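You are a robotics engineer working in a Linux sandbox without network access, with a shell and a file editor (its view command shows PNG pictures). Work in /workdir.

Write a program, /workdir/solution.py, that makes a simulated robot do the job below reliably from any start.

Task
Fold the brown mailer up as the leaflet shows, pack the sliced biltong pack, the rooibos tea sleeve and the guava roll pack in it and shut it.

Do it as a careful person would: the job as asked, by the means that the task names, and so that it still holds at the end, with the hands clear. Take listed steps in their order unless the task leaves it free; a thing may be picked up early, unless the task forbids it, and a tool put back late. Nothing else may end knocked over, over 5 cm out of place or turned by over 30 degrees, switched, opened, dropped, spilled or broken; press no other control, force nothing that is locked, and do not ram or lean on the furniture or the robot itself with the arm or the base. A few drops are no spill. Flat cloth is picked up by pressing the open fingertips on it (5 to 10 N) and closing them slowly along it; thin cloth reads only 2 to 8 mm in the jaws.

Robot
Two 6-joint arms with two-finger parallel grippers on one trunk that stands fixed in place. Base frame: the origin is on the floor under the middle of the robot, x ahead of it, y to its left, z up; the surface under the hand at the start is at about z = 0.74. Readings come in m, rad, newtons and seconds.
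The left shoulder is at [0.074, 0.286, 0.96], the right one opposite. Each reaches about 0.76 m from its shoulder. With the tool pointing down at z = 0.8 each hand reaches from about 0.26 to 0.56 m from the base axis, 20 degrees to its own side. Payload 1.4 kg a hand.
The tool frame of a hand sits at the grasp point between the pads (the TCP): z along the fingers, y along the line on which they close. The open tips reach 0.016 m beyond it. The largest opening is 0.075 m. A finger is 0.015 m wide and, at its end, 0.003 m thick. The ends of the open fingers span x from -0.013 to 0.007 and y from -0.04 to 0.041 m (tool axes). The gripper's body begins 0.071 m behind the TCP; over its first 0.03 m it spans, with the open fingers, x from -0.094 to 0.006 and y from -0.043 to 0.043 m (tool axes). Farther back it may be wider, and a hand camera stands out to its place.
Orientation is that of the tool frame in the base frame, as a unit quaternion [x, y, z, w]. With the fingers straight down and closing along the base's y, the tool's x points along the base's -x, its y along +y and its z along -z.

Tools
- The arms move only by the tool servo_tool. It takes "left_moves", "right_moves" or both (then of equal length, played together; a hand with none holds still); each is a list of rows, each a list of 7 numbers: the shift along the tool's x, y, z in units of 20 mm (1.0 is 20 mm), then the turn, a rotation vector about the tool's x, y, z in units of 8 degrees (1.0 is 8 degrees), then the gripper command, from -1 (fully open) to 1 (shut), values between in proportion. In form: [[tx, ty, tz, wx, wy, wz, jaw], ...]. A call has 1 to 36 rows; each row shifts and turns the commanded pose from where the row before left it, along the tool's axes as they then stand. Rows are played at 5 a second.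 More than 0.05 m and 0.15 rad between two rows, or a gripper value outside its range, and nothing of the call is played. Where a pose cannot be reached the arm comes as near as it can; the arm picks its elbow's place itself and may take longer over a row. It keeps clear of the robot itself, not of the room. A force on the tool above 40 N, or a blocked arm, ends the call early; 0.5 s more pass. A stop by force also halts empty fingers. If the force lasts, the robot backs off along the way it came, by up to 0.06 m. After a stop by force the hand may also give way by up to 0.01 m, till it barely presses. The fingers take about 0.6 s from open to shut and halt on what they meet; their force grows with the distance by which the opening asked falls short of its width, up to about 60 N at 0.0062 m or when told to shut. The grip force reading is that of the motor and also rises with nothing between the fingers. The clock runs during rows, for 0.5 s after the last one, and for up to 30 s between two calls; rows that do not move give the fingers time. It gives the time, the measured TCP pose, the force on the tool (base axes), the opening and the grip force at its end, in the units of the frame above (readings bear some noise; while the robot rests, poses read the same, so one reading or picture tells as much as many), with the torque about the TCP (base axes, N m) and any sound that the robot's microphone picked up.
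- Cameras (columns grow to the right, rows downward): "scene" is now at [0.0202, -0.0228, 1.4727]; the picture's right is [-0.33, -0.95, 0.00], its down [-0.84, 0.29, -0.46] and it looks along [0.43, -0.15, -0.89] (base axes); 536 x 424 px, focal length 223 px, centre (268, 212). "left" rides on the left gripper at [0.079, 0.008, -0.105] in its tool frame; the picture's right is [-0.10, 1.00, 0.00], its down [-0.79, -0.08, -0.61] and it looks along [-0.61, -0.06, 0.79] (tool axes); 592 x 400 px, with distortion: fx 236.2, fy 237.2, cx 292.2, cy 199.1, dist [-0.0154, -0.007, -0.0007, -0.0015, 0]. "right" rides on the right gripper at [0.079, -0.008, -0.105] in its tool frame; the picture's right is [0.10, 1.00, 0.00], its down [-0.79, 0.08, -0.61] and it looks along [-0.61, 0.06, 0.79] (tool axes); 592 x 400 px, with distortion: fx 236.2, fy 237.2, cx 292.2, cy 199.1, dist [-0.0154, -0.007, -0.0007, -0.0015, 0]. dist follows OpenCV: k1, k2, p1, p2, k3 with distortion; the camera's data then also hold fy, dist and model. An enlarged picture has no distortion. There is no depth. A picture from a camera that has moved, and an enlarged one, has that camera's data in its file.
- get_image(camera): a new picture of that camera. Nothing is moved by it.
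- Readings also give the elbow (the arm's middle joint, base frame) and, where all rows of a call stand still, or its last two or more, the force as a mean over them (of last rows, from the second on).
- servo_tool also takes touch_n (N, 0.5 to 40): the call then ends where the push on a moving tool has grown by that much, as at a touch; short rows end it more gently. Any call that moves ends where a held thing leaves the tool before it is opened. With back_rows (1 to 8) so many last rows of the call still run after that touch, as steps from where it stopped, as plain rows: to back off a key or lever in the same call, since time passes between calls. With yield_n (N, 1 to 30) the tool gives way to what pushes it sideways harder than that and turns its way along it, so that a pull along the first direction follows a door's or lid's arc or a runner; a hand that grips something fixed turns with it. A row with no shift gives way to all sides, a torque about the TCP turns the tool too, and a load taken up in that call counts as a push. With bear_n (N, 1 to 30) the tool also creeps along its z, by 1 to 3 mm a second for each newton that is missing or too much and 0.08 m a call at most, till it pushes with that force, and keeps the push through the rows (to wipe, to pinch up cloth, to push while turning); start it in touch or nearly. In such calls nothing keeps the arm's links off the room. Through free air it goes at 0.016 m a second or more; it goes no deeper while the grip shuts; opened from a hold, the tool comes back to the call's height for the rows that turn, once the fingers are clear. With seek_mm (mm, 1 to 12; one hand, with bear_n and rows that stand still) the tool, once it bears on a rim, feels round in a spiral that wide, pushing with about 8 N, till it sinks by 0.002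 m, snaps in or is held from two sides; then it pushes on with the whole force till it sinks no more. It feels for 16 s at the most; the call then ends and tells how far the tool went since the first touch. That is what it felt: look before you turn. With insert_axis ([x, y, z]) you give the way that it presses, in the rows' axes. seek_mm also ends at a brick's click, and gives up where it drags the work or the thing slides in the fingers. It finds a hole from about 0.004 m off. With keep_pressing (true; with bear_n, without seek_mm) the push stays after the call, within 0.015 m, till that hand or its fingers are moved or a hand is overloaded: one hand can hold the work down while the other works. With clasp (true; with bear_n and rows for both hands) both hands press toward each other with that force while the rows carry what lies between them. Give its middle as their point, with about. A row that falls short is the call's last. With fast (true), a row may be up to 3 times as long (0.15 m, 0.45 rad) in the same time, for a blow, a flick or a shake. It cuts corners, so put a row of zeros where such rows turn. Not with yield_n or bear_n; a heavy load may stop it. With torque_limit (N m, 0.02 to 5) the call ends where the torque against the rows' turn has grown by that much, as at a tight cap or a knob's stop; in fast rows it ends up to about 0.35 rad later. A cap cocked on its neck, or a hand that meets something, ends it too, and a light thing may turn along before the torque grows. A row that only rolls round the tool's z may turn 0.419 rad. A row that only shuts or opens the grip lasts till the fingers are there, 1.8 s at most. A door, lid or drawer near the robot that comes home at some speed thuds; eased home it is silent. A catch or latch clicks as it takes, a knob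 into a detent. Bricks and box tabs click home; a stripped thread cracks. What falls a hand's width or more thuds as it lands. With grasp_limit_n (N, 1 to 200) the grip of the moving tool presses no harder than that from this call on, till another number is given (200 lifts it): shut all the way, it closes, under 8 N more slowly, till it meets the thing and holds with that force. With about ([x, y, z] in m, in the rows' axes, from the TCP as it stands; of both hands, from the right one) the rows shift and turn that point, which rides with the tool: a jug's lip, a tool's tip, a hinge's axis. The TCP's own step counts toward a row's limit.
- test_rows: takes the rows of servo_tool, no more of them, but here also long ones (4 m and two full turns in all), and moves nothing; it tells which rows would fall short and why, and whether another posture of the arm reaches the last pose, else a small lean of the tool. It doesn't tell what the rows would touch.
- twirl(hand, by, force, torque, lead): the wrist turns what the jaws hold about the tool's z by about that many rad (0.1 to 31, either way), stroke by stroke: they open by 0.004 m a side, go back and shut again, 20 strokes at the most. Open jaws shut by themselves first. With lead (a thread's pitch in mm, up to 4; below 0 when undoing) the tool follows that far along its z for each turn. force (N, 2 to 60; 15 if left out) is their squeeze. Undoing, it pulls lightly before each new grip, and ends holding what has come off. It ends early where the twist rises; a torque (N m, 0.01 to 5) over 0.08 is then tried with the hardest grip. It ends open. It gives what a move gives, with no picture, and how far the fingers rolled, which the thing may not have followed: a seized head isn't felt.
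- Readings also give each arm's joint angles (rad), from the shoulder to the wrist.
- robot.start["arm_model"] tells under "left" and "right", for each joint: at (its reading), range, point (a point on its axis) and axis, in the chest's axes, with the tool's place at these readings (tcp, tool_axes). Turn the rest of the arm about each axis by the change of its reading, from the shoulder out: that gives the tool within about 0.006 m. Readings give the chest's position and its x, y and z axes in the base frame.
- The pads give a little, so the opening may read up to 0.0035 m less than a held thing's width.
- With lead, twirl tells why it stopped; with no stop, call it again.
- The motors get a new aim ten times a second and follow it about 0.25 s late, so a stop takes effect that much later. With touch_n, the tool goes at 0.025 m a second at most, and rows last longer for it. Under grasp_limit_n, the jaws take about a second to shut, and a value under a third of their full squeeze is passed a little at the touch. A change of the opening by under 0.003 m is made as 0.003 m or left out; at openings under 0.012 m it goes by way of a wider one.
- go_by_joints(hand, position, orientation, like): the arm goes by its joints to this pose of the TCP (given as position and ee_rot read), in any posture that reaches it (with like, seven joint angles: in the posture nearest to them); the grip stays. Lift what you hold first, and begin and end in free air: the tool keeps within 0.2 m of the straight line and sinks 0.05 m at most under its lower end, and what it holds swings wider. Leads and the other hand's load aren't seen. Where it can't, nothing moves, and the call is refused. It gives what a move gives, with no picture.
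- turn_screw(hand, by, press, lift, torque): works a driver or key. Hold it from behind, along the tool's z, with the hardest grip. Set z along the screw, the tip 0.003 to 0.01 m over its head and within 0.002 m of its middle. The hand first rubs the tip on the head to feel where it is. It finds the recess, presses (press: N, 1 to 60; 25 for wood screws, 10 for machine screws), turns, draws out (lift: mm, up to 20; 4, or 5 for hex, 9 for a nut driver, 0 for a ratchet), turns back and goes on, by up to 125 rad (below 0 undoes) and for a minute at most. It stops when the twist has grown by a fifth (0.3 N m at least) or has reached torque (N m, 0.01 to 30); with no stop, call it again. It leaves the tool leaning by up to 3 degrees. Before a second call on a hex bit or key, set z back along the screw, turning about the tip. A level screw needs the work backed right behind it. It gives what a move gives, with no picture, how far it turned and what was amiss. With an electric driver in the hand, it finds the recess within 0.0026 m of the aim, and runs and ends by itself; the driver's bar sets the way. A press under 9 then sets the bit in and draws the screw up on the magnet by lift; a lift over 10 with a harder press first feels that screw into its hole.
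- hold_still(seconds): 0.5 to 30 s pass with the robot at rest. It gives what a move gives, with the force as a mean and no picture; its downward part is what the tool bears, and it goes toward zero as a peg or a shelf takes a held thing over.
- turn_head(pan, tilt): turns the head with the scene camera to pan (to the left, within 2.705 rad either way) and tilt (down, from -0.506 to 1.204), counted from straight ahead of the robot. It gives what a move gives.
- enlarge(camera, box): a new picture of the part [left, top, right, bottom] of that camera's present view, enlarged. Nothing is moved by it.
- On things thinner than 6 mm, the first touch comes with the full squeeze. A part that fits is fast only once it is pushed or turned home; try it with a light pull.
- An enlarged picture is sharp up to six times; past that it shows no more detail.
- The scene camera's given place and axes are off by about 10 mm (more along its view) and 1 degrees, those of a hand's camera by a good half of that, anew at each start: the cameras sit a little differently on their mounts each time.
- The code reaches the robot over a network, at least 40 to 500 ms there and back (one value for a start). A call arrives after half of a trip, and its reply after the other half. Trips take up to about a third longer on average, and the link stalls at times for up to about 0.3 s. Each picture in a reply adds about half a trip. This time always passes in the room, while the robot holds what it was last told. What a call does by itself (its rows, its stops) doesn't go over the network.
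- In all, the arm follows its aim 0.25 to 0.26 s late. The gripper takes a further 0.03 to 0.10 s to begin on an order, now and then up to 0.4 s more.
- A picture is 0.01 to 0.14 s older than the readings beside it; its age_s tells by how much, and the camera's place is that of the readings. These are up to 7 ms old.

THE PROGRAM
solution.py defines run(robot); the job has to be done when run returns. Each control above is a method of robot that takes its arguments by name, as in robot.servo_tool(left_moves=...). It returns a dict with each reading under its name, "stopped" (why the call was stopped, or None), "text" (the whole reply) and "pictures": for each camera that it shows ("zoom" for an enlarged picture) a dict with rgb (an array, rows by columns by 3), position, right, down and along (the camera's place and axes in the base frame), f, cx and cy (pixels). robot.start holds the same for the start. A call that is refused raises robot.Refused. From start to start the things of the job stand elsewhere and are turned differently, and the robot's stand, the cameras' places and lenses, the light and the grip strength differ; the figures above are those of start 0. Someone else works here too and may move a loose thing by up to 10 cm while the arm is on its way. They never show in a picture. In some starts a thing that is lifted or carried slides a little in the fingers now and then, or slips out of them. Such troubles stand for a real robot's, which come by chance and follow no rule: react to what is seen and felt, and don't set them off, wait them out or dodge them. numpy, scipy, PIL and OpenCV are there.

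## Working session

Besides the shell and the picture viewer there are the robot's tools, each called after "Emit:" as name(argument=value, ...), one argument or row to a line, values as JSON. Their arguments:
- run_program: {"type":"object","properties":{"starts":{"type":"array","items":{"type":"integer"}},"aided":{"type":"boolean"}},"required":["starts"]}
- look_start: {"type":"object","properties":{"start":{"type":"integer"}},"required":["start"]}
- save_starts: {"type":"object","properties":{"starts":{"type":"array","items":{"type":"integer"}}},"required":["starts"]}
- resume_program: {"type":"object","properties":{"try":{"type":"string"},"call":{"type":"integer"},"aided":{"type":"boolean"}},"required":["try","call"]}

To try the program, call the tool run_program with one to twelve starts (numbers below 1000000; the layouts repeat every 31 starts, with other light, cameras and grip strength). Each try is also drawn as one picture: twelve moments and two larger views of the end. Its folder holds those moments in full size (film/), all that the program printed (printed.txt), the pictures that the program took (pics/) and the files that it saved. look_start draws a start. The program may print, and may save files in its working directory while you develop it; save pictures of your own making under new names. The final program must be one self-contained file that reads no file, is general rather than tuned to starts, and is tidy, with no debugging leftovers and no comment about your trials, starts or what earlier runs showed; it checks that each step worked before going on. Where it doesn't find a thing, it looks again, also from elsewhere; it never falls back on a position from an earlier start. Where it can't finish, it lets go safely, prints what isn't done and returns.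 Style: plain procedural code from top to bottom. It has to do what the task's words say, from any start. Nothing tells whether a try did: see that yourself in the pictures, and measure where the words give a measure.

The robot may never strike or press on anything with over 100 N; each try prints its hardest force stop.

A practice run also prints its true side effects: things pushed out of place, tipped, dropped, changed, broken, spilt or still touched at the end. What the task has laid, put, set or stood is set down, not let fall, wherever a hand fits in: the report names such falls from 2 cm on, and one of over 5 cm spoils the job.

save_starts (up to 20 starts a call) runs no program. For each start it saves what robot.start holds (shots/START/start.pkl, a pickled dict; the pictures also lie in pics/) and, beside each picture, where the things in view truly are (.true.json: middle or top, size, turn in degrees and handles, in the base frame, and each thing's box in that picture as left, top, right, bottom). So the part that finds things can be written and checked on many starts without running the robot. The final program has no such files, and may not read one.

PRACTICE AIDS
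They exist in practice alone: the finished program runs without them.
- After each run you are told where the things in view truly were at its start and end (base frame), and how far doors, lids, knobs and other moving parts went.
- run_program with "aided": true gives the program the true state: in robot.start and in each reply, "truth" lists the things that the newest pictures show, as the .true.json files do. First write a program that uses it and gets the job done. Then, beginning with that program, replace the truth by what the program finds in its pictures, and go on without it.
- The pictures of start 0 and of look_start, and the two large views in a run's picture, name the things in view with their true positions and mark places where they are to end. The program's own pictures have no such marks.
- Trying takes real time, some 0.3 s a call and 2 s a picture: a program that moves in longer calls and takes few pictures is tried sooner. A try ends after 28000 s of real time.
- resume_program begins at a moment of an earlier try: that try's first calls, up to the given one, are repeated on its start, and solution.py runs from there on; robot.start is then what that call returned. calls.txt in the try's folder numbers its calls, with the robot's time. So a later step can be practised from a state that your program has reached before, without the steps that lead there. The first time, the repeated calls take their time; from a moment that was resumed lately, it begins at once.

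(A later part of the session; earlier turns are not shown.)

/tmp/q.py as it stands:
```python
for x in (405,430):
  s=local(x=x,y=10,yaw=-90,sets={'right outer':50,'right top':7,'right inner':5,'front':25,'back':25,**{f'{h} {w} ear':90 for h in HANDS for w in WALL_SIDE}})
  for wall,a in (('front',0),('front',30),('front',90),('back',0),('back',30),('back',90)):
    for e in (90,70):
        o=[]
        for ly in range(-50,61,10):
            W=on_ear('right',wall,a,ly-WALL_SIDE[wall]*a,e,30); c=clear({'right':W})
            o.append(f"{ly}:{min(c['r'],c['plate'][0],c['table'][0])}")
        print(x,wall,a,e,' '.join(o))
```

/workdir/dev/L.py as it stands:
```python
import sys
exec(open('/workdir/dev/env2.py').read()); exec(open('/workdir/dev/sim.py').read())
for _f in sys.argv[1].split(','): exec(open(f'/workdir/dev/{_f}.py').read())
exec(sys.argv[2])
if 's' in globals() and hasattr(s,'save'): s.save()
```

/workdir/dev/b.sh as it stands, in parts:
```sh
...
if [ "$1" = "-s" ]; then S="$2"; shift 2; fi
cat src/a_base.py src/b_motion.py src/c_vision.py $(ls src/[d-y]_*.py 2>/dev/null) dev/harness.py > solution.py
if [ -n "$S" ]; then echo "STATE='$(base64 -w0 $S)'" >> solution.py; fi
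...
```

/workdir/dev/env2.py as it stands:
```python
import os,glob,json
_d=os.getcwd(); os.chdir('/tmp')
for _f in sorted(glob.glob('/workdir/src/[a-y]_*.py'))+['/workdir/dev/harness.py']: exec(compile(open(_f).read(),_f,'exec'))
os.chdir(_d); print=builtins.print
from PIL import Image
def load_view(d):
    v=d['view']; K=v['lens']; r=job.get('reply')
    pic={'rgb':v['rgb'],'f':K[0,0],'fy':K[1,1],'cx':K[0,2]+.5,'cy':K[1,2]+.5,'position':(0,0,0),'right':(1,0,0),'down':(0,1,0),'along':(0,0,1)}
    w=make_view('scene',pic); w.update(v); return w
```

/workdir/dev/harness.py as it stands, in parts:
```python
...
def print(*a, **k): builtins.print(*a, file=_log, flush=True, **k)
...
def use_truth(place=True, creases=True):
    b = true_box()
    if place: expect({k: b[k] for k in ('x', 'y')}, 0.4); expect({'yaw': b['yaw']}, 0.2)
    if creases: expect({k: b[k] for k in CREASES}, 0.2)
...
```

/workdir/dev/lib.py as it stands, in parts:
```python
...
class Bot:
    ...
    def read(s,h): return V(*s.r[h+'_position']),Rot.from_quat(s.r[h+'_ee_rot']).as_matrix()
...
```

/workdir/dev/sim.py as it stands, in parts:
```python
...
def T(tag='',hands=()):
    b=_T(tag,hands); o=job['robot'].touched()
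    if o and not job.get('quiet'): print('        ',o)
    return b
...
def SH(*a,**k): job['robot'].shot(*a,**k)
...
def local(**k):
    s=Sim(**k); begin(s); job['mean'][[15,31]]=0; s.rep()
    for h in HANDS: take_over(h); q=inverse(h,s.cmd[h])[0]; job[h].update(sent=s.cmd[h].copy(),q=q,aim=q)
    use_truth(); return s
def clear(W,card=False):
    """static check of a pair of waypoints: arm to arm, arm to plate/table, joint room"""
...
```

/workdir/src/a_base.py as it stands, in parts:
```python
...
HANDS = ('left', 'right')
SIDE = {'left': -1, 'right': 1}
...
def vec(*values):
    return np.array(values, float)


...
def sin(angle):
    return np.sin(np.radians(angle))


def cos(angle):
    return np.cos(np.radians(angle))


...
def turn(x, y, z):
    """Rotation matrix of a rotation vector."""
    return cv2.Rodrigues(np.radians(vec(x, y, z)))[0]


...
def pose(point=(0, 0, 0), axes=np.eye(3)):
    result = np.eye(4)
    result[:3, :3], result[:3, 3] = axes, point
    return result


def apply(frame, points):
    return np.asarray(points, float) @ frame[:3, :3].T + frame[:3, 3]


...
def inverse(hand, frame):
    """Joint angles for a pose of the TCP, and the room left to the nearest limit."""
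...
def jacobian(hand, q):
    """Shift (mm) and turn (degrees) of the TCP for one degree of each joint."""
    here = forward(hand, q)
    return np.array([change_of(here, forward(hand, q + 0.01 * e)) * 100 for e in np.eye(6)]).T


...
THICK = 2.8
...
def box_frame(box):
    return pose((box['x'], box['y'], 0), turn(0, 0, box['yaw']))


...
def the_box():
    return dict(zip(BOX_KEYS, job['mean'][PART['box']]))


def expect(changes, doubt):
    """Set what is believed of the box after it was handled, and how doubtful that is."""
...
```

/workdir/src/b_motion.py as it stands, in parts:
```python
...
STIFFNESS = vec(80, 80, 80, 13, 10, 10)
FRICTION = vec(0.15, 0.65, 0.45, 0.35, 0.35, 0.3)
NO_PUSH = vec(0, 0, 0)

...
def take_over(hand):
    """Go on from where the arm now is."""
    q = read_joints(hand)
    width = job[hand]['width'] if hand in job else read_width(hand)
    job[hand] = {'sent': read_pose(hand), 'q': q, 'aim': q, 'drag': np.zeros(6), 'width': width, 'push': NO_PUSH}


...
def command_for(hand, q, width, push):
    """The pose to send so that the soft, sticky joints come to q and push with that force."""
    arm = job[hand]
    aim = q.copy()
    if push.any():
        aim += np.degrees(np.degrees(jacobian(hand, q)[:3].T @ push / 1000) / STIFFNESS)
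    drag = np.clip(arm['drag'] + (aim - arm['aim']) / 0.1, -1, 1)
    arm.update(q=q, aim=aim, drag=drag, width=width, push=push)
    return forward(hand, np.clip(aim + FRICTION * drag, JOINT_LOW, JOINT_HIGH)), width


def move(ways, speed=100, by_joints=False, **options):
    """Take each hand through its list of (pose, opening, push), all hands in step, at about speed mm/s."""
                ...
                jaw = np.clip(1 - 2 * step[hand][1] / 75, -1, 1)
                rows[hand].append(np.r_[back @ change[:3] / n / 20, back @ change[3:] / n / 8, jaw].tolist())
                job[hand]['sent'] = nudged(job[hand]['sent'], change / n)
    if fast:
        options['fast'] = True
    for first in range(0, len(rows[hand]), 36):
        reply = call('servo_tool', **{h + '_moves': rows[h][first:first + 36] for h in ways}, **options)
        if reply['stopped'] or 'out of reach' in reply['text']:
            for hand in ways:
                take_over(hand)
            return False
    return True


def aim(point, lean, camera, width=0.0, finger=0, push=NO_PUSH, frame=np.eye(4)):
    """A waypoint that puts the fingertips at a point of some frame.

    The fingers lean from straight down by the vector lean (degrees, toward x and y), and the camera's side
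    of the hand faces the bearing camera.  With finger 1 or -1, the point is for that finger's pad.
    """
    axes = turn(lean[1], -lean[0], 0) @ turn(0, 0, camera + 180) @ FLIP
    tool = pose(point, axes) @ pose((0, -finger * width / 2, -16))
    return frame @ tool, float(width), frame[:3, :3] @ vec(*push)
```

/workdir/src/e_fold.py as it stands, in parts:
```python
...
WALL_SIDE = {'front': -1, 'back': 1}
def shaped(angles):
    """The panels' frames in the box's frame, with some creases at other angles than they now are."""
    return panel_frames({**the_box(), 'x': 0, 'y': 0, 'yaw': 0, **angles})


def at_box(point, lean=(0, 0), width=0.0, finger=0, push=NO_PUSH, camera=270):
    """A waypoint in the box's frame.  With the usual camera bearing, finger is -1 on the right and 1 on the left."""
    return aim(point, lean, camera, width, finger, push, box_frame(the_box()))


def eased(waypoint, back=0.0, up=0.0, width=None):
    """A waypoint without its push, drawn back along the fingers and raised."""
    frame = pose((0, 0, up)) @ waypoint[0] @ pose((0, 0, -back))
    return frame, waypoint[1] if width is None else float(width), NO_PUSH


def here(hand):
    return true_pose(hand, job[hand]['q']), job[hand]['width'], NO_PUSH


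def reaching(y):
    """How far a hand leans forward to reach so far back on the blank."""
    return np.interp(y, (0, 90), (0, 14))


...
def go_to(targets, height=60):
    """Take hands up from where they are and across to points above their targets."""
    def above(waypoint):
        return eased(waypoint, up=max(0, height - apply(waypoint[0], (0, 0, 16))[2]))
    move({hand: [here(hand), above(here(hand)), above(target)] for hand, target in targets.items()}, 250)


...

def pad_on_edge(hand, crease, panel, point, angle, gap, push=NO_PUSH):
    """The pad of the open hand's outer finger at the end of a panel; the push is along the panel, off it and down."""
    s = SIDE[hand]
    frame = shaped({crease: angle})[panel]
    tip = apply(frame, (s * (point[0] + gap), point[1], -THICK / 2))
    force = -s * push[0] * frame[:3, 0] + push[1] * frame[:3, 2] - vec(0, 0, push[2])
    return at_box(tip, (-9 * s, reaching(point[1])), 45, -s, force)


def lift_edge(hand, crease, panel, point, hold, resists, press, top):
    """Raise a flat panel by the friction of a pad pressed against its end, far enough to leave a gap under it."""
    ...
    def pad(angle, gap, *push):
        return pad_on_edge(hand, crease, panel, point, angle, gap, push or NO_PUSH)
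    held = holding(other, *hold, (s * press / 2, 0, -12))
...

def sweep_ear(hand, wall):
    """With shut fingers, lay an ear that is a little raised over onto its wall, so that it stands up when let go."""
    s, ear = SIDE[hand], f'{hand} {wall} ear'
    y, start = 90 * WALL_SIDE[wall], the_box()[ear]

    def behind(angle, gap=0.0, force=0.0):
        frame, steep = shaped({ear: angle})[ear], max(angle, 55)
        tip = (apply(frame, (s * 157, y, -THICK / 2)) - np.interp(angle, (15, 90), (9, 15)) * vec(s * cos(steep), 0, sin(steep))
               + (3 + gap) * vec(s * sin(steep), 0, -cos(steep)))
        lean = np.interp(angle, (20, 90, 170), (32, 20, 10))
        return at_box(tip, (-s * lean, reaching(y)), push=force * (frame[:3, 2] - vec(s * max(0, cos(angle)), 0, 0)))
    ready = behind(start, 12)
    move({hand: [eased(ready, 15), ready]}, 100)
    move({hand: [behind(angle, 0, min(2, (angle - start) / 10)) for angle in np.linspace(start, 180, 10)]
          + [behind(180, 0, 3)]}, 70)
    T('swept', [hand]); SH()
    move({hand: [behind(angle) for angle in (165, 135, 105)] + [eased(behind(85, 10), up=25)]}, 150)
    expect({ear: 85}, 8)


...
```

```bash
cd /workdir && python - <<'E'
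p='src/b_motion.py'; s=open(p).read()
s=s.replace("""            for hand in ways:
                take_over(hand)
            return False""","""            for hand in HANDS if reply['stopped'] else ways:
                take_over(hand)
            return False""")
open(p,'w').write(s)
p='src/e_fold.py'; s=open(p).read()
open(p,'w').write(s[:s.index("def sweep_ear")])
E
cat >> src/e_fold.py <<'E'
def behind_edge(hand, panel, point, angles, gap=0.0, force=0.0):
    """Shut fingertips under the end of a raised panel or, once that is steep, against its outer face."""
    s = SIDE[hand]
    frame = shaped(angles)[panel]
    slope = 90 + np.degrees(np.arctan2(-frame[0, 0], s * frame[2, 0]))
    steep = max(slope, 55)
    tip = (apply(frame, (s * point[0], point[1], -THICK / 2))
           - np.interp(slope, (15, 90), (9, 15)) * vec(s * cos(steep), 0, sin(steep))
           + (3 + gap) * vec(s * sin(steep), 0, -cos(steep)))
    tip[2] = max(tip[2], 2.5)
    lean = np.interp(slope, (20, 90, 170), (32, 20, 10))
    return at_box(tip, (-s * lean, reaching(point[1])), push=force * (frame[:3, 2] - vec(s * max(0, cos(slope)), 0, 0)))


def sweep_ear(hand, wall):
    """Lay an ear that is a little raised over onto its wall, so that it stands up when let go."""
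    ear = f'{hand} {wall} ear'
    start = the_box()[ear]

    def behind(angle, gap=0.0, force=0.0):
        return behind_edge(hand, ear, (157, 90 * WALL_SIDE[wall]), {ear: angle}, gap, force)
    ready = behind(start, 12)
    move({hand: [eased(ready, 15), eased(ready, 5)]}, 100)
    move({hand: [ready] + [behind(angle, 0, min(2, (angle - start) / 10)) for angle in np.linspace(start, 178, 10)]
          + [behind(178, 0, 3)]}, 70)
    T('swept', [hand])
    move({hand: [behind(angle) for angle in (165, 135, 105)] + [eased(behind(85, 10), up=25)]}, 150)
    expect({ear: 90}, 8)


def crease_ear(hand, wall):
    ear, y = f'{hand} {wall} ear', 90 * WALL_SIDE[wall]
    lift_edge(hand, ear, ear, (157, y), (-45 * SIDE[hand], y), 1.5, 4.6, 54)
    T('let go'); use_truth()
    sweep_ear(hand, wall)
    T(ear); use_truth()


def sweep_side(hand):
    """Push a side whose end is a little raised past upright, so that it stays half way up."""
    outer, top, inner = (f'{hand} {name}' for name in ('outer', 'top', 'inner'))
    start = the_box()

    def behind(angle, gap=0.0, force=0.0):
        return behind_edge(hand, inner, (253.6, 0), {outer: angle, top: start[top] + 5 * force,
                                                     inner: start[inner] + 4 * force}, gap, force)
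    ready = behind(start[outer], 12)
    move({hand: [eased(ready, 15), eased(ready, 5)]}, 100)
    move({hand: [ready] + [behind(angle, 0, min(1.2, (angle - start[outer]) / 10))
                           for angle in np.linspace(start[outer], 100, 10)]}, 90)
    T('swept', [hand]); SH()
    move({hand: [behind(80), behind(60), eased(behind(45, 10), up=20)]}, 150)
    expect({outer: 50}, 8)


def start_side(hand):
    lift_edge(hand, hand + ' top', hand + ' inner', (253.6, 0), (-45 * SIDE[hand], 0), 1.9, 5.5, 56)
    T('let go'); use_truth()
    sweep_side(hand)
    T('side'); use_truth()


# ---------------------------------------------------------------- raising the walls

def on_ear(hand, wall, angle, tilt, ear_angle=90, width=0.0, push=NO_PUSH):
    """A grip on an ear with its wall at this angle; tilt is the fingers' forward lean if the wall were flat."""
    s, t, ear = SIDE[hand], WALL_SIDE[wall], f'{hand} {wall} ear'
    tip = vec(s * 100, t * 97, THICK / 2 + 32) + 13 * vec(0, sin(tilt), -cos(tilt))
    grip = np.linalg.inv(shaped({wall: 0, ear: 90})[ear]) @ aim(tip, (0, tilt), 270)[0]
    frame = box_frame(the_box())
    return frame @ shaped({wall: angle, ear: ear_angle})[ear] @ grip, float(width), frame[:3, :3] @ vec(*push)
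E
python dev/L.py g1 "exec(open('/tmp/q.py').read())"
```

```text
405 front 0 90 -50:-11 -40:4 -30:17 -20:29 -10:41 0:35 10:18 20:0 30:30 40:27 50:-3 60:-27
405 front 0 70 -50:-6 -40:12 -30:22 -20:0 -10:37 0:35 10:21 20:20 30:23 40:17 50:-4 60:-28
405 front 30 90 -50:-23 -40:-4 -30:10 -20:23 -10:35 0:47 10:36 20:28 30:27 40:35 50:21 60:-6
405 front 30 70 -50:-5 -40:11 -30:25 -20:39 -10:51 0:49 10:31 20:0 30:27 40:25 50:16 60:-8
405 front 90 90 -50:-23 -40:-16 -30:-2 -20:15 -10:30 0:43 10:56 20:56 30:0 40:42 50:30 60:3
405 front 90 70 -50:-18 -40:-2 -30:12 -20:25 -10:36 0:46 10:55 20:56 30:53 40:49 50:30 60:3
405 back 0 90 -50:-81 -40:-68 -30:-53 -20:-37 -10:-19 0:-8 10:19 20:38 30:49 40:46 50:27 60:-1
405 back 0 70 -50:-76 -40:-61 -30:-44 -20:-25 -10:-8 0:15 10:36 20:41 30:39 40:36 50:17 60:-9
405 back 30 90 -50:-71 -40:-58 -30:-44 -20:-27 -10:-10 0:8 10:27 20:46 30:62 40:60 50:40 60:13
405 back 30 70 -50:-70 -40:-56 -30:-39 -20:-21 -10:-8 0:19 10:40 20:56 30:53 40:50 50:28 60:1
405 back 90 90 -50:-49 -40:-36 -30:-22 -20:-8 -10:12 0:30 10:48 20:56 30:53 40:50 50:30 60:3
405 back 90 70 -50:-55 -40:-42 -30:-27 -20:-9 -10:9 0:29 10:50 20:56 30:53 40:49 50:30 60:3
430 front 0 90 -50:-21 -40:-4 -30:11 -20:25 -10:37 0:49 10:41 20:39 30:39 40:35 50:22 60:-6
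430 front 0 70 -50:-14 -40:5 -30:22 -20:30 -10:37 0:44 10:43 20:37 30:28 40:21 50:2 60:-30
430 front 30 90 -50:-23 -40:-15 -30:4 -20:18 -10:32 0:44 10:56 20:50 30:48 40:39 50:32 60:11
430 front 30 70 -50:-16 -40:4 -30:20 -20:34 -10:48 0:58 10:52 20:43 30:36 40:29 50:24 60:3
430 front 90 90 -50:-34 -40:-20 -30:-10 -20:8 -10:25 0:39 10:53 20:56 30:53 40:47 50:30 60:3
430 front 90 70 -50:-19 -40:-12 -30:5 -20:19 -10:31 0:42 10:52 20:56 30:53 40:50 50:30 60:3
430 back 0 90 -50:-93 -40:-80 -30:-65 -20:-49 -10:-31 0:-12 10:7 20:27 30:46 40:46 50:27 60:-1
430 back 0 70 -50:-88 -40:-73 -30:-56 -20:-37 -10:-17 0:1 10:24 20:41 30:39 40:36 50:17 60:-9
430 back 30 90 -50:-83 -40:-70 -30:-55 -20:-39 -10:-22 0:-8 10:16 20:35 30:54 40:60 50:40 60:13
430 back 30 70 -50:-82 -40:-68 -30:-51 -20:-33 -10:-14 0:7 10:28 20:49 30:53 40:50 50:28 60:1
430 back 90 90 -50:-61 -40:-48 -30:-33 -20:-17 -10:-7 0:18 10:37 20:56 30:53 40:50 50:30 60:3
430 back 90 70 -50:-67 -40:-53 -30:-38 -20:-21 -10:-8 0:18 10:39 20:56 30:53 40:50 50:30 60:3
```

```bash
cd /workdir && python - <<'E'
p='src/e_fold.py'; s=open(p).read()
open(p,'w').write(s[:s.index("def on_ear")])
E
cat >> src/e_fold.py <<'E'
def on_ear(hand, wall, angle, moment=0.0, width=0.0, down=0.0):
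    """Fingertips on the far corner of an ear, about which it can turn, with its wall at this angle."""
    s, t, ear = SIDE[hand], WALL_SIDE[wall], f'{hand} {wall} ear'
    corner = apply(shaped({wall: angle, ear: 90})[ear], (s * 148, t * 112, 0))
    out, up = t * corner[1] - 61.5, corner[2]
    force = moment / (out ** 2 + up ** 2) * vec(0, -t * up, out) - vec(0, 0, down)
    lean = np.interp(angle, (0, 90), (15, 38) if wall == 'back' else (15, -5))
    return at_box(corner + 6 * vec(0, sin(lean), -cos(lean)), (0, lean), width, push=force)


def swing_wall(hand, wall):
    """Take a wall by its ear and turn it upright; the hand stays there."""
    start = the_box()[wall]
    ready = on_ear(hand, wall, start, width=36)
    go_to({hand: eased(ready, 35)}, 110)
    move({hand: [eased(ready, 35), ready]}, 100)
    move({hand: [on_ear(hand, wall, start)]}, grasp_limit_n=25)
    T('pinched', [hand]); SH()
    for part in np.array_split(np.linspace(start, 95, 13)[1:], 2):
        move({hand: [on_ear(hand, wall, angle, 300 * min(1, (angle - start) / (15 + start * 0.7))) for angle in part]}, 60)
        T('swung', [hand]); SH()
    expect({wall: 90, f'{hand} {wall} ear': 90}, 3)


def let_go_of_ear(hand, wall, back_to=None):
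    angles = [the_box()[wall]] if back_to is None else np.linspace(85, back_to, 4)
    way = [on_ear(hand, wall, angle) for angle in angles]
    move({hand: way}, 80)
    move({hand: [eased(way[-1], width=36), eased(way[-1], 40, width=36)]}, 100)


def hold_floor(hand, y):
    held = at_box((15 * SIDE[hand], y, THICK), (0, 8), 70, push=(0, 0, -15))
    go_to({hand: held}, 110)
    move({hand: [eased(held, up=4), held]}, 100)


def bars(hand, front, back, up=0.0):
    """The sloping sides of the open fingers lying across the top edges of both ears, pressing on each as told."""
    s, half = SIDE[hand], 26
    roll = 0 if back else 22
    level = aim((s * 84, half, 67.5), (-42 * s, 0), 90 + 90 * s, 2 * half - 5)[0] @ np.eye(4)
    pivot = vec(s * 100, -half, 67.5)
    axes = turn(roll, 0, 0)
    frame = pose(pivot - axes @ pivot + (0, 0, up), axes) @ pose((0, -half, 0)) @ level
    return box_frame(the_box()) @ frame, 2.0 * half - 5, vec(0, 0, -front - back)
E
cat > dev/g2.py <<'E'
def walls():
    hold_floor('left', 25); swing_wall('right', 'back'); let_go_of_ear('right', 'back', 50); T('back'); use_truth()
    hold_floor('left', -25); swing_wall('right', 'front'); use_truth()
E
sed -i 's/90 + 90 \* s, 2 \* half - 5)\[0\] @ np.eye(4)/90 + 90 * s, 2 * half - 5)[0]/' src/e_fold.py
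cat > /tmp/q.py <<'E'
SETS={'right outer':50,'right top':7,'right inner':5,**{f'{h} {w} ear':90 for h in HANDS for w in WALL_SIDE}}
s=local(x=405,y=10,yaw=-90,sets=SETS); walls()
E
python dev/L.py g1,g2 "exec(open('/tmp/q.py').read())"
```

```text
[5] pinched (405,10,-90.0) Lfe=90 Lbe=90 Ro=49 Rt=7 Ri=5 Rfe=90 Rbe=89 | r tip[101.1 117.1  47.1] e[1.4 3.5 3.4] F[ 5.7 -8.4  1.1] w2.7
         L:pad>floor:16 L:tip>floor:14 L:wrist>R:body:23 R:knuckle>L:wrist:15 R:pad>Rbackear:50
[6] swung (392,9,-96.9) back=21 Lfe=90 Lbe=90 Ro=49 Rt=7 Ri=5 Rfe=90 Rbe=85 | r tip[103.9  96.2  63.5] e[14.4  9.6 -2. ] F[ 6.4 15.5 -1.2] w2.7
         L:pad>floor:21 L:tip>floor:21 L:wrist>R:body:15 L:wrist>R:wrist:39 R:knuckle>L:wrist:20 R:pad>Rbackear:52
[7] swung (388,11,-99.0) back=36 Lfe=90 Lbe=90 Ro=49 Rt=7 Ri=5 Rfe=90 Rbe=87 | r tip[102.1  78.8  70.2] e[ 5.7 32.  26. ] F[0.7 7.1 9.6] w3.0
         L:pad>floor:12 L:tip>floor:16 L:wrist>R:wrist:39 R:pad>Rbackear:52
[9] back (389,12,-98.6) back=13 Lfe=90 Lbe=90 Ro=49 Rt=7 Ri=5 Rfe=90 Rbe=88
         L:pad>floor:10 L:tip>floor:24 L:wrist>R:finger:3 L:wrist>R:wrist:44 R:pad>Rbackear:52
[14] pinched (389,12,-98.6) back=13 Lfe=90 Lbe=90 Ro=49 Rt=7 Ri=5 Rfe=90 Rbe=90 | r tip[  90.9 -135.4   68.9] e[ -7.9 -22.7  25.6] F[ 2.9  0.9 26.1] w0.0
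         L:forearm>R:wrist:10 L:pad>floor:13 L:tip>floor:12 L:wrist>R:body:6 L:wrist>R:finger:21 L:wrist>R:wrist:55 R:camera>plate:22
[15] swung (389,12,-98.6) back=13 Lfe=90 Lbe=90 Ro=49 Rt=7 Ri=5 Rfe=90 Rbe=90 | r tip[118.6 -67.6  68. ] e[17.5 -7.8  2.8] F[ 14.  -20.5   3.5] w-0.0
         L:forearm>R:wrist:67 L:pad>floor:10 L:tip>floor:23 L:wrist>R:wrist:40 R:camera>plate:29
[16] swung (389,12,-98.6) back=13 Lfe=90 Lbe=90 Ro=49 Rt=7 Ri=5 Rfe=90 Rbe=90 | r tip[101.   22.   43.1] e[ 1.4 30.4  1.6] F[ 7.6 -3.7  3.6] w0.0
         L:pad>floor:19 L:tip>floor:27 L:wrist>R:wrist:66
```

```bash
cd /workdir && sed -i "s/else (15, -5))/else (0, -5))/" src/e_fold.py && cat > /tmp/q.py <<'E'
SETS={'right outer':50,'right top':7,'right inner':5,**{f'{h} {w} ear':90 for h in HANDS for w in WALL_SIDE}}
s=local(x=415,y=10,yaw=-90,sets=SETS)
for cam,lx,ly,X in ((180,20,10,-15),(180,30,10,-15),(180,35,0,0),(180,35,0,-15),(0,10,0,-15),(0,15,0,-15),(0,15,0,-35),(0,25,0,-15),(225,30,0,-15),(270,20,0,-15),(270,30,0,-15),(270,25,15,-15),(270,0,15,-50)):
    o=[]
    for wall in ('back','front'):
        W=at_box((X,20*WALL_SIDE[wall],3),(lx,ly),60,camera=cam); r=[]
        for a in (0,30,60,90):
            c=clear({'left':W,'right':on_ear('right',wall,a,width=10)}); r.append(c['arms'])
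        o.append((c['l'],sorted(r)[0]))
    print(cam,lx,ly,X,o)
E
python dev/L.py g1,g2 "exec(open('/tmp/q.py').read())"
```

```text
180 20 10 -15 [(62, (-3, 'wris', 'wrist')), (67, (-31, 'wris', 'wrist'))]
180 30 10 -15 [(65, (30, 'wris', 'wrist')), (59, (5, 'wris', 'wrist'))]
180 35 0 0 [(58, (30, 'body', 'body')), (59, (16, 'wris', 'wrist'))]
180 35 0 -15 [(58, (45, 'body', 'body')), (59, (32, 'wris', 'wrist'))]
0 10 0 -15 [(-1, (-12, 'came', 'body')), (-3, (-12, 'came', 'body'))]
0 15 0 -15 [(1, (0, 'body', 'body')), (-2, (1, 'came', 'body'))]
0 15 0 -35 [(3, (21, 'came', 'body')), (1, (21, 'came', 'body'))]
0 25 0 -15 [(3, (0, 'came', 'body')), (0, (19, 'came', 'wrist'))]
225 30 0 -15 [(46, (0, 'body', 'body')), (62, (0, 'body', 'body'))]
270 20 0 -15 [(37, (44, 'wris', 'wrist')), (55, (31, 'wris', 'wrist'))]
270 30 0 -15 [(46, (0, 'fing', 'finger1')), (61, (64, 'wris', 'wrist'))]
270 25 15 -15 [(66, (60, 'fing', 'body')), (62, (43, 'wris', 'wrist'))]
270 0 15 -50 [(52, (9, 'wris', 'wrist')), (62, (-7, 'wris', 'wrist'))]
```

```bash
cd /workdir && python - <<'E'
p='src/e_fold.py'; s=open(p).read()
s=s.replace("held = at_box((15 * SIDE[hand], y, THICK), (0, 8), 70, push=(0, 0, -15))","s = SIDE[hand]\n    held = at_box((10 * s, y, THICK), (-35 * s, 0), 66, push=(0, 0, -15), camera=90 - 90 * s)")
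open(p,'w').write(s)
E
sed -i 's/25); swing/20); swing/' dev/g2.py
cat > /tmp/q.py <<'E'
SETS={'right outer':50,'right top':7,'right inner':5,**{f'{h} {w} ear':90 for h in HANDS for w in WALL_SIDE}}
s=local(x=415,y=10,yaw=-90,sets=SETS); walls()
for b in (0,1): W=bars('left',5,b); print(clear({'left':W},True),inverse('left',W[0]))
E
python dev/L.py g1,g2 "exec(open('/tmp/q.py').read())"
```

```text
[5] pinched (415,10,-90.0) Lfe=90 Lbe=90 Ro=49 Rt=7 Ri=5 Rfe=90 Rbe=90 | r tip[100.  112.9  40.7] e[ 0.4 -0.5 -2.8] F[ 3.2 -7.8 -0.4] w2.7
         L:pad>floor:10 L:tip>floor:11 R:pad>Rbackear:50
[6] swung (411,11,-92.1) back=36 Lfe=90 Lbe=90 Ro=49 Rt=7 Ri=5 Rfe=90 Rbe=90 | r tip[100.2  76.2  63.6] e[ 1.9  5.3 -2.2] F[-3.  10.6 -2.8] w2.5
         L:pad>floor:14 L:tip>floor:17 R:pad>Rbackear:51
[7] swung (410,11,-92.7) back=60 Lfe=90 Lbe=90 Ro=49 Rt=7 Ri=5 Rfe=90 Rbe=90 | r tip[100.3  48.   63.5] e[-0.2 24.1 19.7] F[-2.2  8.9  5.3] w2.6
         L:pad>floor:9 L:tip>floor:13 R:pad>Rbackear:51
[9] back (410,11,-92.8) back=24 Lfe=90 Lbe=90 Ro=49 Rt=7 Ri=5 Rfe=90 Rbe=89
         L:pad>floor:9 L:tip>floor:13 R:pad>Rbackear:51
[14] pinched (410,11,-92.8) back=24 Lfe=90 Lbe=90 Ro=49 Rt=7 Ri=5 Rfe=90 Rbe=90 | r tip[  99.9 -113.7   42. ] e[-0.1 -1.6 -1.4] F[-0.4  0.7  2.2] w2.6
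         L:pad>floor:10 L:tip>floor:11 R:pad>Rfrontear:51
[15] swung (419,11,-89.3) front=25 back=25 Lfe=90 Lbe=90 Ro=49 Rt=7 Ri=5 Rfe=90 Rbe=90 | r tip[100.1 -87.9  59.2] e[  4.  -11.5  -5.9] F[  3.1 -10.3  -2.2] w2.6
         L:pad>floor:12 L:tip>floor:12 L:tip>front:21 R:pad>Rfrontear:51
[16] swung (420,12,-88.9) front=62 back=24 Lfe=90 Lbe=90 Ro=49 Rt=7 Ri=5 Rfe=88 Rbe=90 | r tip[101.4 -41.4  55.5] e[  2.4 -14.1  13.8] F[  4.6 -11.    9.1] w2.5
         L:pad>floor:6 L:tip>floor:8 L:tip>front:16 R:pad>Rfrontear:52
{'l': 16, 'plate': (100, 'body', 'plate'), 'table': (60, 'fing'), 'card': (0, 'fing', 'left ou')} (array([ -9.2,  28.3, 132.9, -10.9, -37.5, 102. ]), np.float64(15.872251148386766))
{'l': 16, 'plate': (100, 'body', 'plate'), 'table': (65, 'fing'), 'card': (17, 'fing', 'left fr')} (array([ -8. ,  36.5, 114.5,  20.9, -41.4, 102.1]), np.float64(15.755876386697082))
```

```bash
cd /workdir && python - <<'E'
p='src/b_motion.py'; s=open(p).read()
s=s.replace("NO_PUSH = vec(0, 0, 0)","NO_PUSH = np.zeros(6)")
s=s.replace("""    if push.any():
        aim += np.degrees(np.degrees(jacobian(hand, q)[:3].T @ push / 1000) / STIFFNESS)""","""    if push.any():
        slopes = jacobian(hand, q)
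        aim += np.degrees((np.degrees(slopes[:3].T @ push[:3] / 1000) + slopes[3:].T @ push[3:]) / STIFFNESS)""")
s=s.replace("come to q and push with that force.","come to q and push with that force (N) and moment (N m).")
s=s.replace("finger=0, push=NO_PUSH, frame","finger=0, push=(0, 0, 0), frame")
s=s.replace("float(width), frame[:3, :3] @ vec(*push)","float(width), np.r_[frame[:3, :3] @ vec(*push), 0, 0, 0]")
open(p,'w').write(s)
p='src/e_fold.py'; s=open(p).read()
s=s.replace("push=NO_PUSH, camera","push=(0, 0, 0), camera").replace("angle, gap, push=NO_PUSH)","angle, gap, push)").replace("push or NO_PUSH","push or (0, 0, 0)")
open(p,'w').write(s[:s.index("def on_ear")])
E
cat >> src/e_fold.py <<'E'
# For each half of a wall's way up: where the fingertips go on its ear (from the floor's edge and from the wall),
# and how far the fingers would lean forward with the wall flat.
EAR_GRIPS = {('front', 0): (30, 16, 28), ('front', 1): (26, 22, 80), ('back', 0): (20, 16, 7), ('back', 1): (30, 22, -50)}


def on_ear(hand, wall, half, angle, width=0.0, moment=0.0, down=0.0):
    """A firm grip on an ear, with its wall at this angle; the hand presses down and gives the crease its moment."""
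    s, t, ear = SIDE[hand], WALL_SIDE[wall], f'{hand} {wall} ear'
    out, up, lean = EAR_GRIPS[wall, half]
    flat = aim((s * 100, t * (61.5 + out), THICK / 2 + up), (0, lean), 270)[0]
    tool = shaped({wall: angle})[wall] @ np.linalg.inv(shaped({wall: 0})[wall]) @ flat
    frame = box_frame(the_box())
    moment += down * (t * tool[1, 3] - 61.5) / 1000
    return frame @ tool, float(width), np.r_[0, 0, -down, frame[:3, 0] * t * moment]


def take_ear(hand, wall, half):
    ready = on_ear(hand, wall, half, the_box()[wall], 36)
    go_to({hand: eased(ready, 55)}, 110)
    move({hand: [eased(ready, 55), ready]}, 100)
    move({hand: [eased(ready, width=0)]}, grasp_limit_n=200)
    T('pinched', [hand])


def turn_wall(hand, wall, half, end):
    start = the_box()[wall]
    move({hand: [on_ear(hand, wall, half, angle, 0, 0.25 * min(1, (angle - start + 5) / 30), 5)
                 for angle in np.linspace(start, end, 7)]}, 60)
    expect({wall: min(end, 92), f'{hand} {wall} ear': 90}, 3)
    T('turned', [hand]); SH()


def let_go(hand):
    move({hand: [eased(here(hand), width=36)] * 2 + [eased(here(hand), 55, width=36)]}, 100)


def raise_wall(wall):
    """Turn a wall upright hand over hand; the right hand is left holding it."""
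    take_ear('left', wall, 0)
    turn_wall('left', wall, 0, 46); use_truth()
    take_ear('right', wall, 1)
    let_go('left'); use_truth()
    turn_wall('right', wall, 1, 94); use_truth()


def bars(hand, front, back, up=0.0):
    """The sloping sides of the open fingers lying across the top edges of both ears, pressing on each as told."""
    s, half = SIDE[hand], 27
    level = aim((s * 84, 0, 67.5), (-42 * s, 0), 90 + 90 * s)[0]
    pivot, axes = vec(s * 100, -half, 67.5), turn(0 if back else 22, 0, 0)
    tool = pose(pivot - axes @ pivot + (0, 0, up), axes) @ level
    moment = sum(np.cross(vec(s * 100, y, 67.5) - tool[:3, 3], (0, 0, -force)) for y, force in ((-half, front), (half, back)))
    frame = box_frame(the_box())
    return frame @ tool, 2.0 * half - 5, np.r_[0, 0, -front - back, frame[:3, :3] @ moment / 1000]


def stand_walls():
    raise_wall('back')
    move({'right': [on_ear('right', 'back', 1, angle) for angle in (80, 65, 48)]}, 80)
    let_go('right'); T('back'); use_truth()
    raise_wall('front')
    go_to({'left': bars('left', 0, 0, 25)}, 110)
    move({'left': [bars('left', 0, 0, 5), bars('left', 8, 0)]}, 60); T('bar', ['left']); SH()
    let_go('right'); T('bar alone', ['left']); use_truth()
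    take_ear('right', 'back', 1)
    turn_wall('right', 'back', 1, 94)
    move({'left': [bars('left', 7.5, 7.5)]}, 60); T('bars', ['left']); SH()
    let_go('right'); T('bars alone', ['left']); SH(-120); use_truth()
E
cat > /tmp/q.py <<'E'
SETS={'right outer':50,'right top':7,'right inner':5,**{f'{h} {w} ear':90 for h in HANDS for w in WALL_SIDE}}
s=local(x=410,y=10,yaw=-90,sets=SETS); stand_walls()
E
python dev/L.py g1 "exec(open('/tmp/q.py').read())" | sed 's/Lfe=90 Lbe=90//; s/Rt=7 Ri=5//'
```

```text
[3] pinched (410,11,-89.9)  Ro=49  Rfe=90 Rbe=90 | l tip[-99.9  79.9  14.4] e[-0.9 -1.4 -3. ] F[1.2 1.7 1.4] w2.7
         L:pad>Lbackear:51
[4] turned (397,2,-94.7) tilt(19, 20) front=19 back=11  Ro=49  Rfe=90 Rbe=90 | l tip[-100.1   73.    62.9] e[12.3  5.6 36.1] F[-2.4 -3.3 45. ] w2.3
         L:camera>Lfrontear:58 L:finger>Lbackear:12 L:pad>Lbackear:54
  IK [5] right -70.2 [ 16.8  77.5  28.  111.4  13.3 -17. ]
  LIMIT 5 {'right': (np.float64(-8.0), array([ 10.8,  67.3,  28. ,  87. ,   5.7, -12.6]))}
  IK [6] right -68.9 [ 16.8  80.8  28.  108.1  13.3 -17. ]
  LIMIT 6 {'right': (np.float64(-8.0), array([ 17. ,  79.4,  28. ,  87. ,  13.6, -17.3]))}
  IK [7] right -52.6 [ 18.   84.7  28.  104.   14.  -18. ]
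  LIMIT 7 {'right': (np.float64(-8.0), array([ 18.2,  85.1,  28. ,  87. ,  14.4, -18.3]))}
[7] pinched (403,6,-92.1) tilt(18, 19) front=18 back=-3 lid=-5 Lfe=88 Lbe=88 Ro=51  Rfe=90 Rbe=105 Rw=-16 | r tip[120.8  46.7  18.3] e[-1.9 12.7 32.4] F[ 2.4  1.  11.2] w-0.0
         L:camera>Lfrontear:66 L:finger>Lbackear:14 L:pad>Lbackear:54 R:body>Rbackear:1 R:finger>Rbackear:10 R:finger>Router:10 R:finger>Rwing:14 R:pad>Router:5 R:pad>Rwing:3 R:tip>Rbackear:10 R:tip>Router:10 R:tip>Rwing:10
  IK [9] right -52.9 [ 18.7  85.4  28.  105.6  13.5 -16. ]
  LIMIT 9 {'right': (np.float64(-7.5), array([ 18.5,  86.1,  28.5,  84.8,  12.5, -16.6]))}
[9] turned (384,-1,-91.1) front=5 back=9 Lfe=92 Lbe=90 Ro=47  Rfe=91 Rbe=91 | r tip[107.3  16.5  13.7] e[  5.9 -17.1 -15.3] F[-3.5  2.9 -1.2] w-0.0
         L:camera>Lfrontear:42 L:pad>Lbackear:5 R:body>Rbackear:1 R:camera>Rfrontear:2 R:finger>Rbackear:0 R:finger>Router:3 R:finger>Rwing:2 R:tip>Rbackear:0 R:tip>Router:3 R:tip>table:165
[11] back (396,-5,-86.8) tilt(8, 9) front=6 back=9  Ro=49  Rfe=91 Rbe=91
         R:camera>Rfrontear:1 R:pad>Rbackear:3 R:tip>Rbackear:4 R:tip>Router:1
[14] pinched (396,-5,-86.8) tilt(8, 9) front=6 back=9  Ro=49  Rfe=90 Rbe=90 | l tip[ -78.6 -136.2   70. ] e[ 18.7 -41.9  50.4] F[-9.3  9.8 55.2] w0.0
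         L:camera>plate:126
[15] turned (450,1,-105.0) front=6 back=9 Lfe=88 Lbe=90 Ro=49  Rfe=90 Rbe=90 | l tip[ -56.1 -152.2   23.2] e[ -2.9  -3.  -11. ] F[-1.3 -6.9  1.2] w-0.0
         L:camera>plate:56 L:finger>Lfrontear:1
[18] pinched (450,1,-105.0) front=6 back=9 Lfe=88 Lbe=90 Ro=49  Rfe=90 Rbe=90 | r tip[ 48.5 -62.2  76.7] e[-50.9  22.8  50.2] F[-9.2  4.6 28.5] w0.0
         R:camera>table:22 R:forearm>plate:22 R:knuckle>plate:147 R:stalk>plate:199
[20] turned (444,-11,-98.1) tilt(4, 4) front=6 back=9  Ro=49  Rfe=88 Rbe=90 | r tip[ 87.4 -45.6  11.8] e[  5.3  -0.9 -14. ] F[ 4.2 -7.1  0.9] w-0.0
         R:camera>table:35 R:finger>Rfrontear:0 R:forearm>plate:23 R:tip>front:1
[22] bar (444,-11,-98.1) tilt(4, 4) front=6 back=9  Ro=49  Rfe=89 Rbe=90 | l tip[-97.2 -18.3  38.7] e[-11.9 -15.6 -37.5] F[0.2 0.8 1.9] w49.0
[23] bar alone (444,-11,-98.1) tilt(9, 9) front=6 back=9  Ro=49  Rfe=90 Rbe=90 | l tip[-97.2 -18.9  38.7] e[-11.9 -15.6 -37.5] F[0.2 0.7 1.9] w49.0
  IK [24] right -88.8 [ 13.2  78.3  28.  112.5  13.8 -16.5]
  LIMIT 24 {'right': (np.float64(-8.0), array([ 20.1,  70.9,  28. ,  87. ,  11.4, -31.8]))}
  IK [25] right -87.8 [ 13.2  81.7  28.  109.1  13.8 -16.5]
  LIMIT 25 {'right': (np.float64(-8.0), array([ 13.1,  80.2,  28. ,  87. ,  14.1, -16.2]))}
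  IK [26] right -71.1 [ 14.4  85.2  28.  105.3  14.5 -17.4]
  LIMIT 26 {'right': (np.float64(-8.0), array([ 14.6,  85.7,  28. ,  87. ,  14.9, -17.7]))}
[26] pinched (446,-13,-100.1) front=6 back=9 Lfe=92 Lbe=90 Ro=49  Rfe=90 Rbe=77 | r tip[105.   19.6  16. ] e[-21.7   3.2  33.1] F[-0.3 -3.6 10. ] w2.5
         L:tip>Louter:1 R:finger>Rbackear:8 R:pad>Rbackear:51 R:tip>Router:27
  IK [27] right -71.1 [ 14.4  85.2  28.  105.3  14.5 -17.4]
  LIMIT 27 {'right': (np.float64(-7.5), array([ 14.6,  86.3,  28.5,  84.8,  13.2, -17.1]))}
[27] turned (462,-14,-94.6) tilt(34, 34) front=34 back=27 Lfe=94 Lbe=90 Ro=49  Rfe=90 Rbe=92 | r tip[98.7 17.7 50. ] e[-1.2  4.4 20. ] F[ 1.  -0.9 16.6] w2.5
         L:pad>Lfrontear:0 R:pad>floor:19 R:pad>Rbackear:88 R:tip>floor:44 R:tip>Router:36
[28] bars (465,-15,-94.8) tilt(30, 31) front=30 back=29 Lt=-2 Lfe=92 Lbe=90 Ro=47  Rfe=90 Rbe=92 | l tip[-101.6  -31.    37.6] e[-14.2 -14.6 -28.9] F[-0.8 -9.1 12.9] w48.9
         L:finger>Linner:6 L:pad>Lfrontear:0 L:tip>Louter:10 R:pad>floor:10 R:pad>Rbackear:70 R:tip>floor:27 R:tip>Router:16
[29] bars alone (476,-20,-96.4) front=15 back=9 Lfe=91 Lbe=90 Ro=48  Rfe=90 Rbe=91 | l tip[-113.6  -53.1    9.3] e[-21.7 -21.8 -56.6] F[-0.6  0.9  3.2] w49.0
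         L:pad>Louter:5 L:tip>Louter:4 R:pad>Rbackear:12 R:tip>Router:5
```

```bash
cd /workdir; ls; ls src dev runs | head -100; wc -l src/* dev/*.py
```

```text
__pycache__
dev
pics
runs
shots
solution.py
src
start0
dev:
L.py
b.sh
build.sh
cal.pkl
cal1.py
cal2.py
cal3.py
col.py
coll.py
dry.py
e1.py
e10.py
e11.py
e12.py
e2.py
e3.py
e4.py
e5.py
e6.py
e7.py
e8.py
e9.py
env.py
env2.py
f1.py
f2.py
g1.py
g2.py
harness.py
kin0.py
lib.py
log.sh
mont.py
rect.py
sim.py
vis.py

runs:
002_start1
003_start0
005_start20
006_start20
007_start20
008_start20
009_start20
010_start29
011_start29
012_start29
013_start20
013_start29
014_start1
014_start21
014_start29
015_start20
016_start20
017_start20
018_start20
019_start21
019_start29
020_start29
021_start29
022_start29
023_start29
024_start29
025_start29
026_start29
027_start29
028_start29
029_start29
030_start29

src:
a_base.py
b_motion.py
c_vision.py
d_setup.py
e_fold.py
   235 src/a_base.py
   120 src/b_motion.py
   228 src/c_vision.py
    33 src/d_setup.py
   203 src/e_fold.py
     5 dev/L.py
    17 dev/cal1.py
    30 dev/cal2.py
    19 dev/cal3.py
    20 dev/col.py
    10 dev/coll.py
    52 dev/dry.py
    21 dev/e1.py
    20 dev/e10.py
    24 dev/e11.py
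    18 dev/e12.py
    22 dev/e2.py
    19 dev/e3.py
    25 dev/e4.py
    37 dev/e5.py
    19 dev/e6.py
    31 dev/e7.py
    21 dev/e8.py
    19 dev/e9.py
    21 dev/env.py
     9 dev/env2.py
    45 dev/f1.py
    43 dev/f2.py
     6 dev/g1.py
     3 dev/g2.py
    76 dev/harness.py
    16 dev/kin0.py
   105 dev/lib.py
    19 dev/mont.py
    20 dev/rect.py
   176 dev/sim.py
   144 dev/vis.py
  1931 total
```

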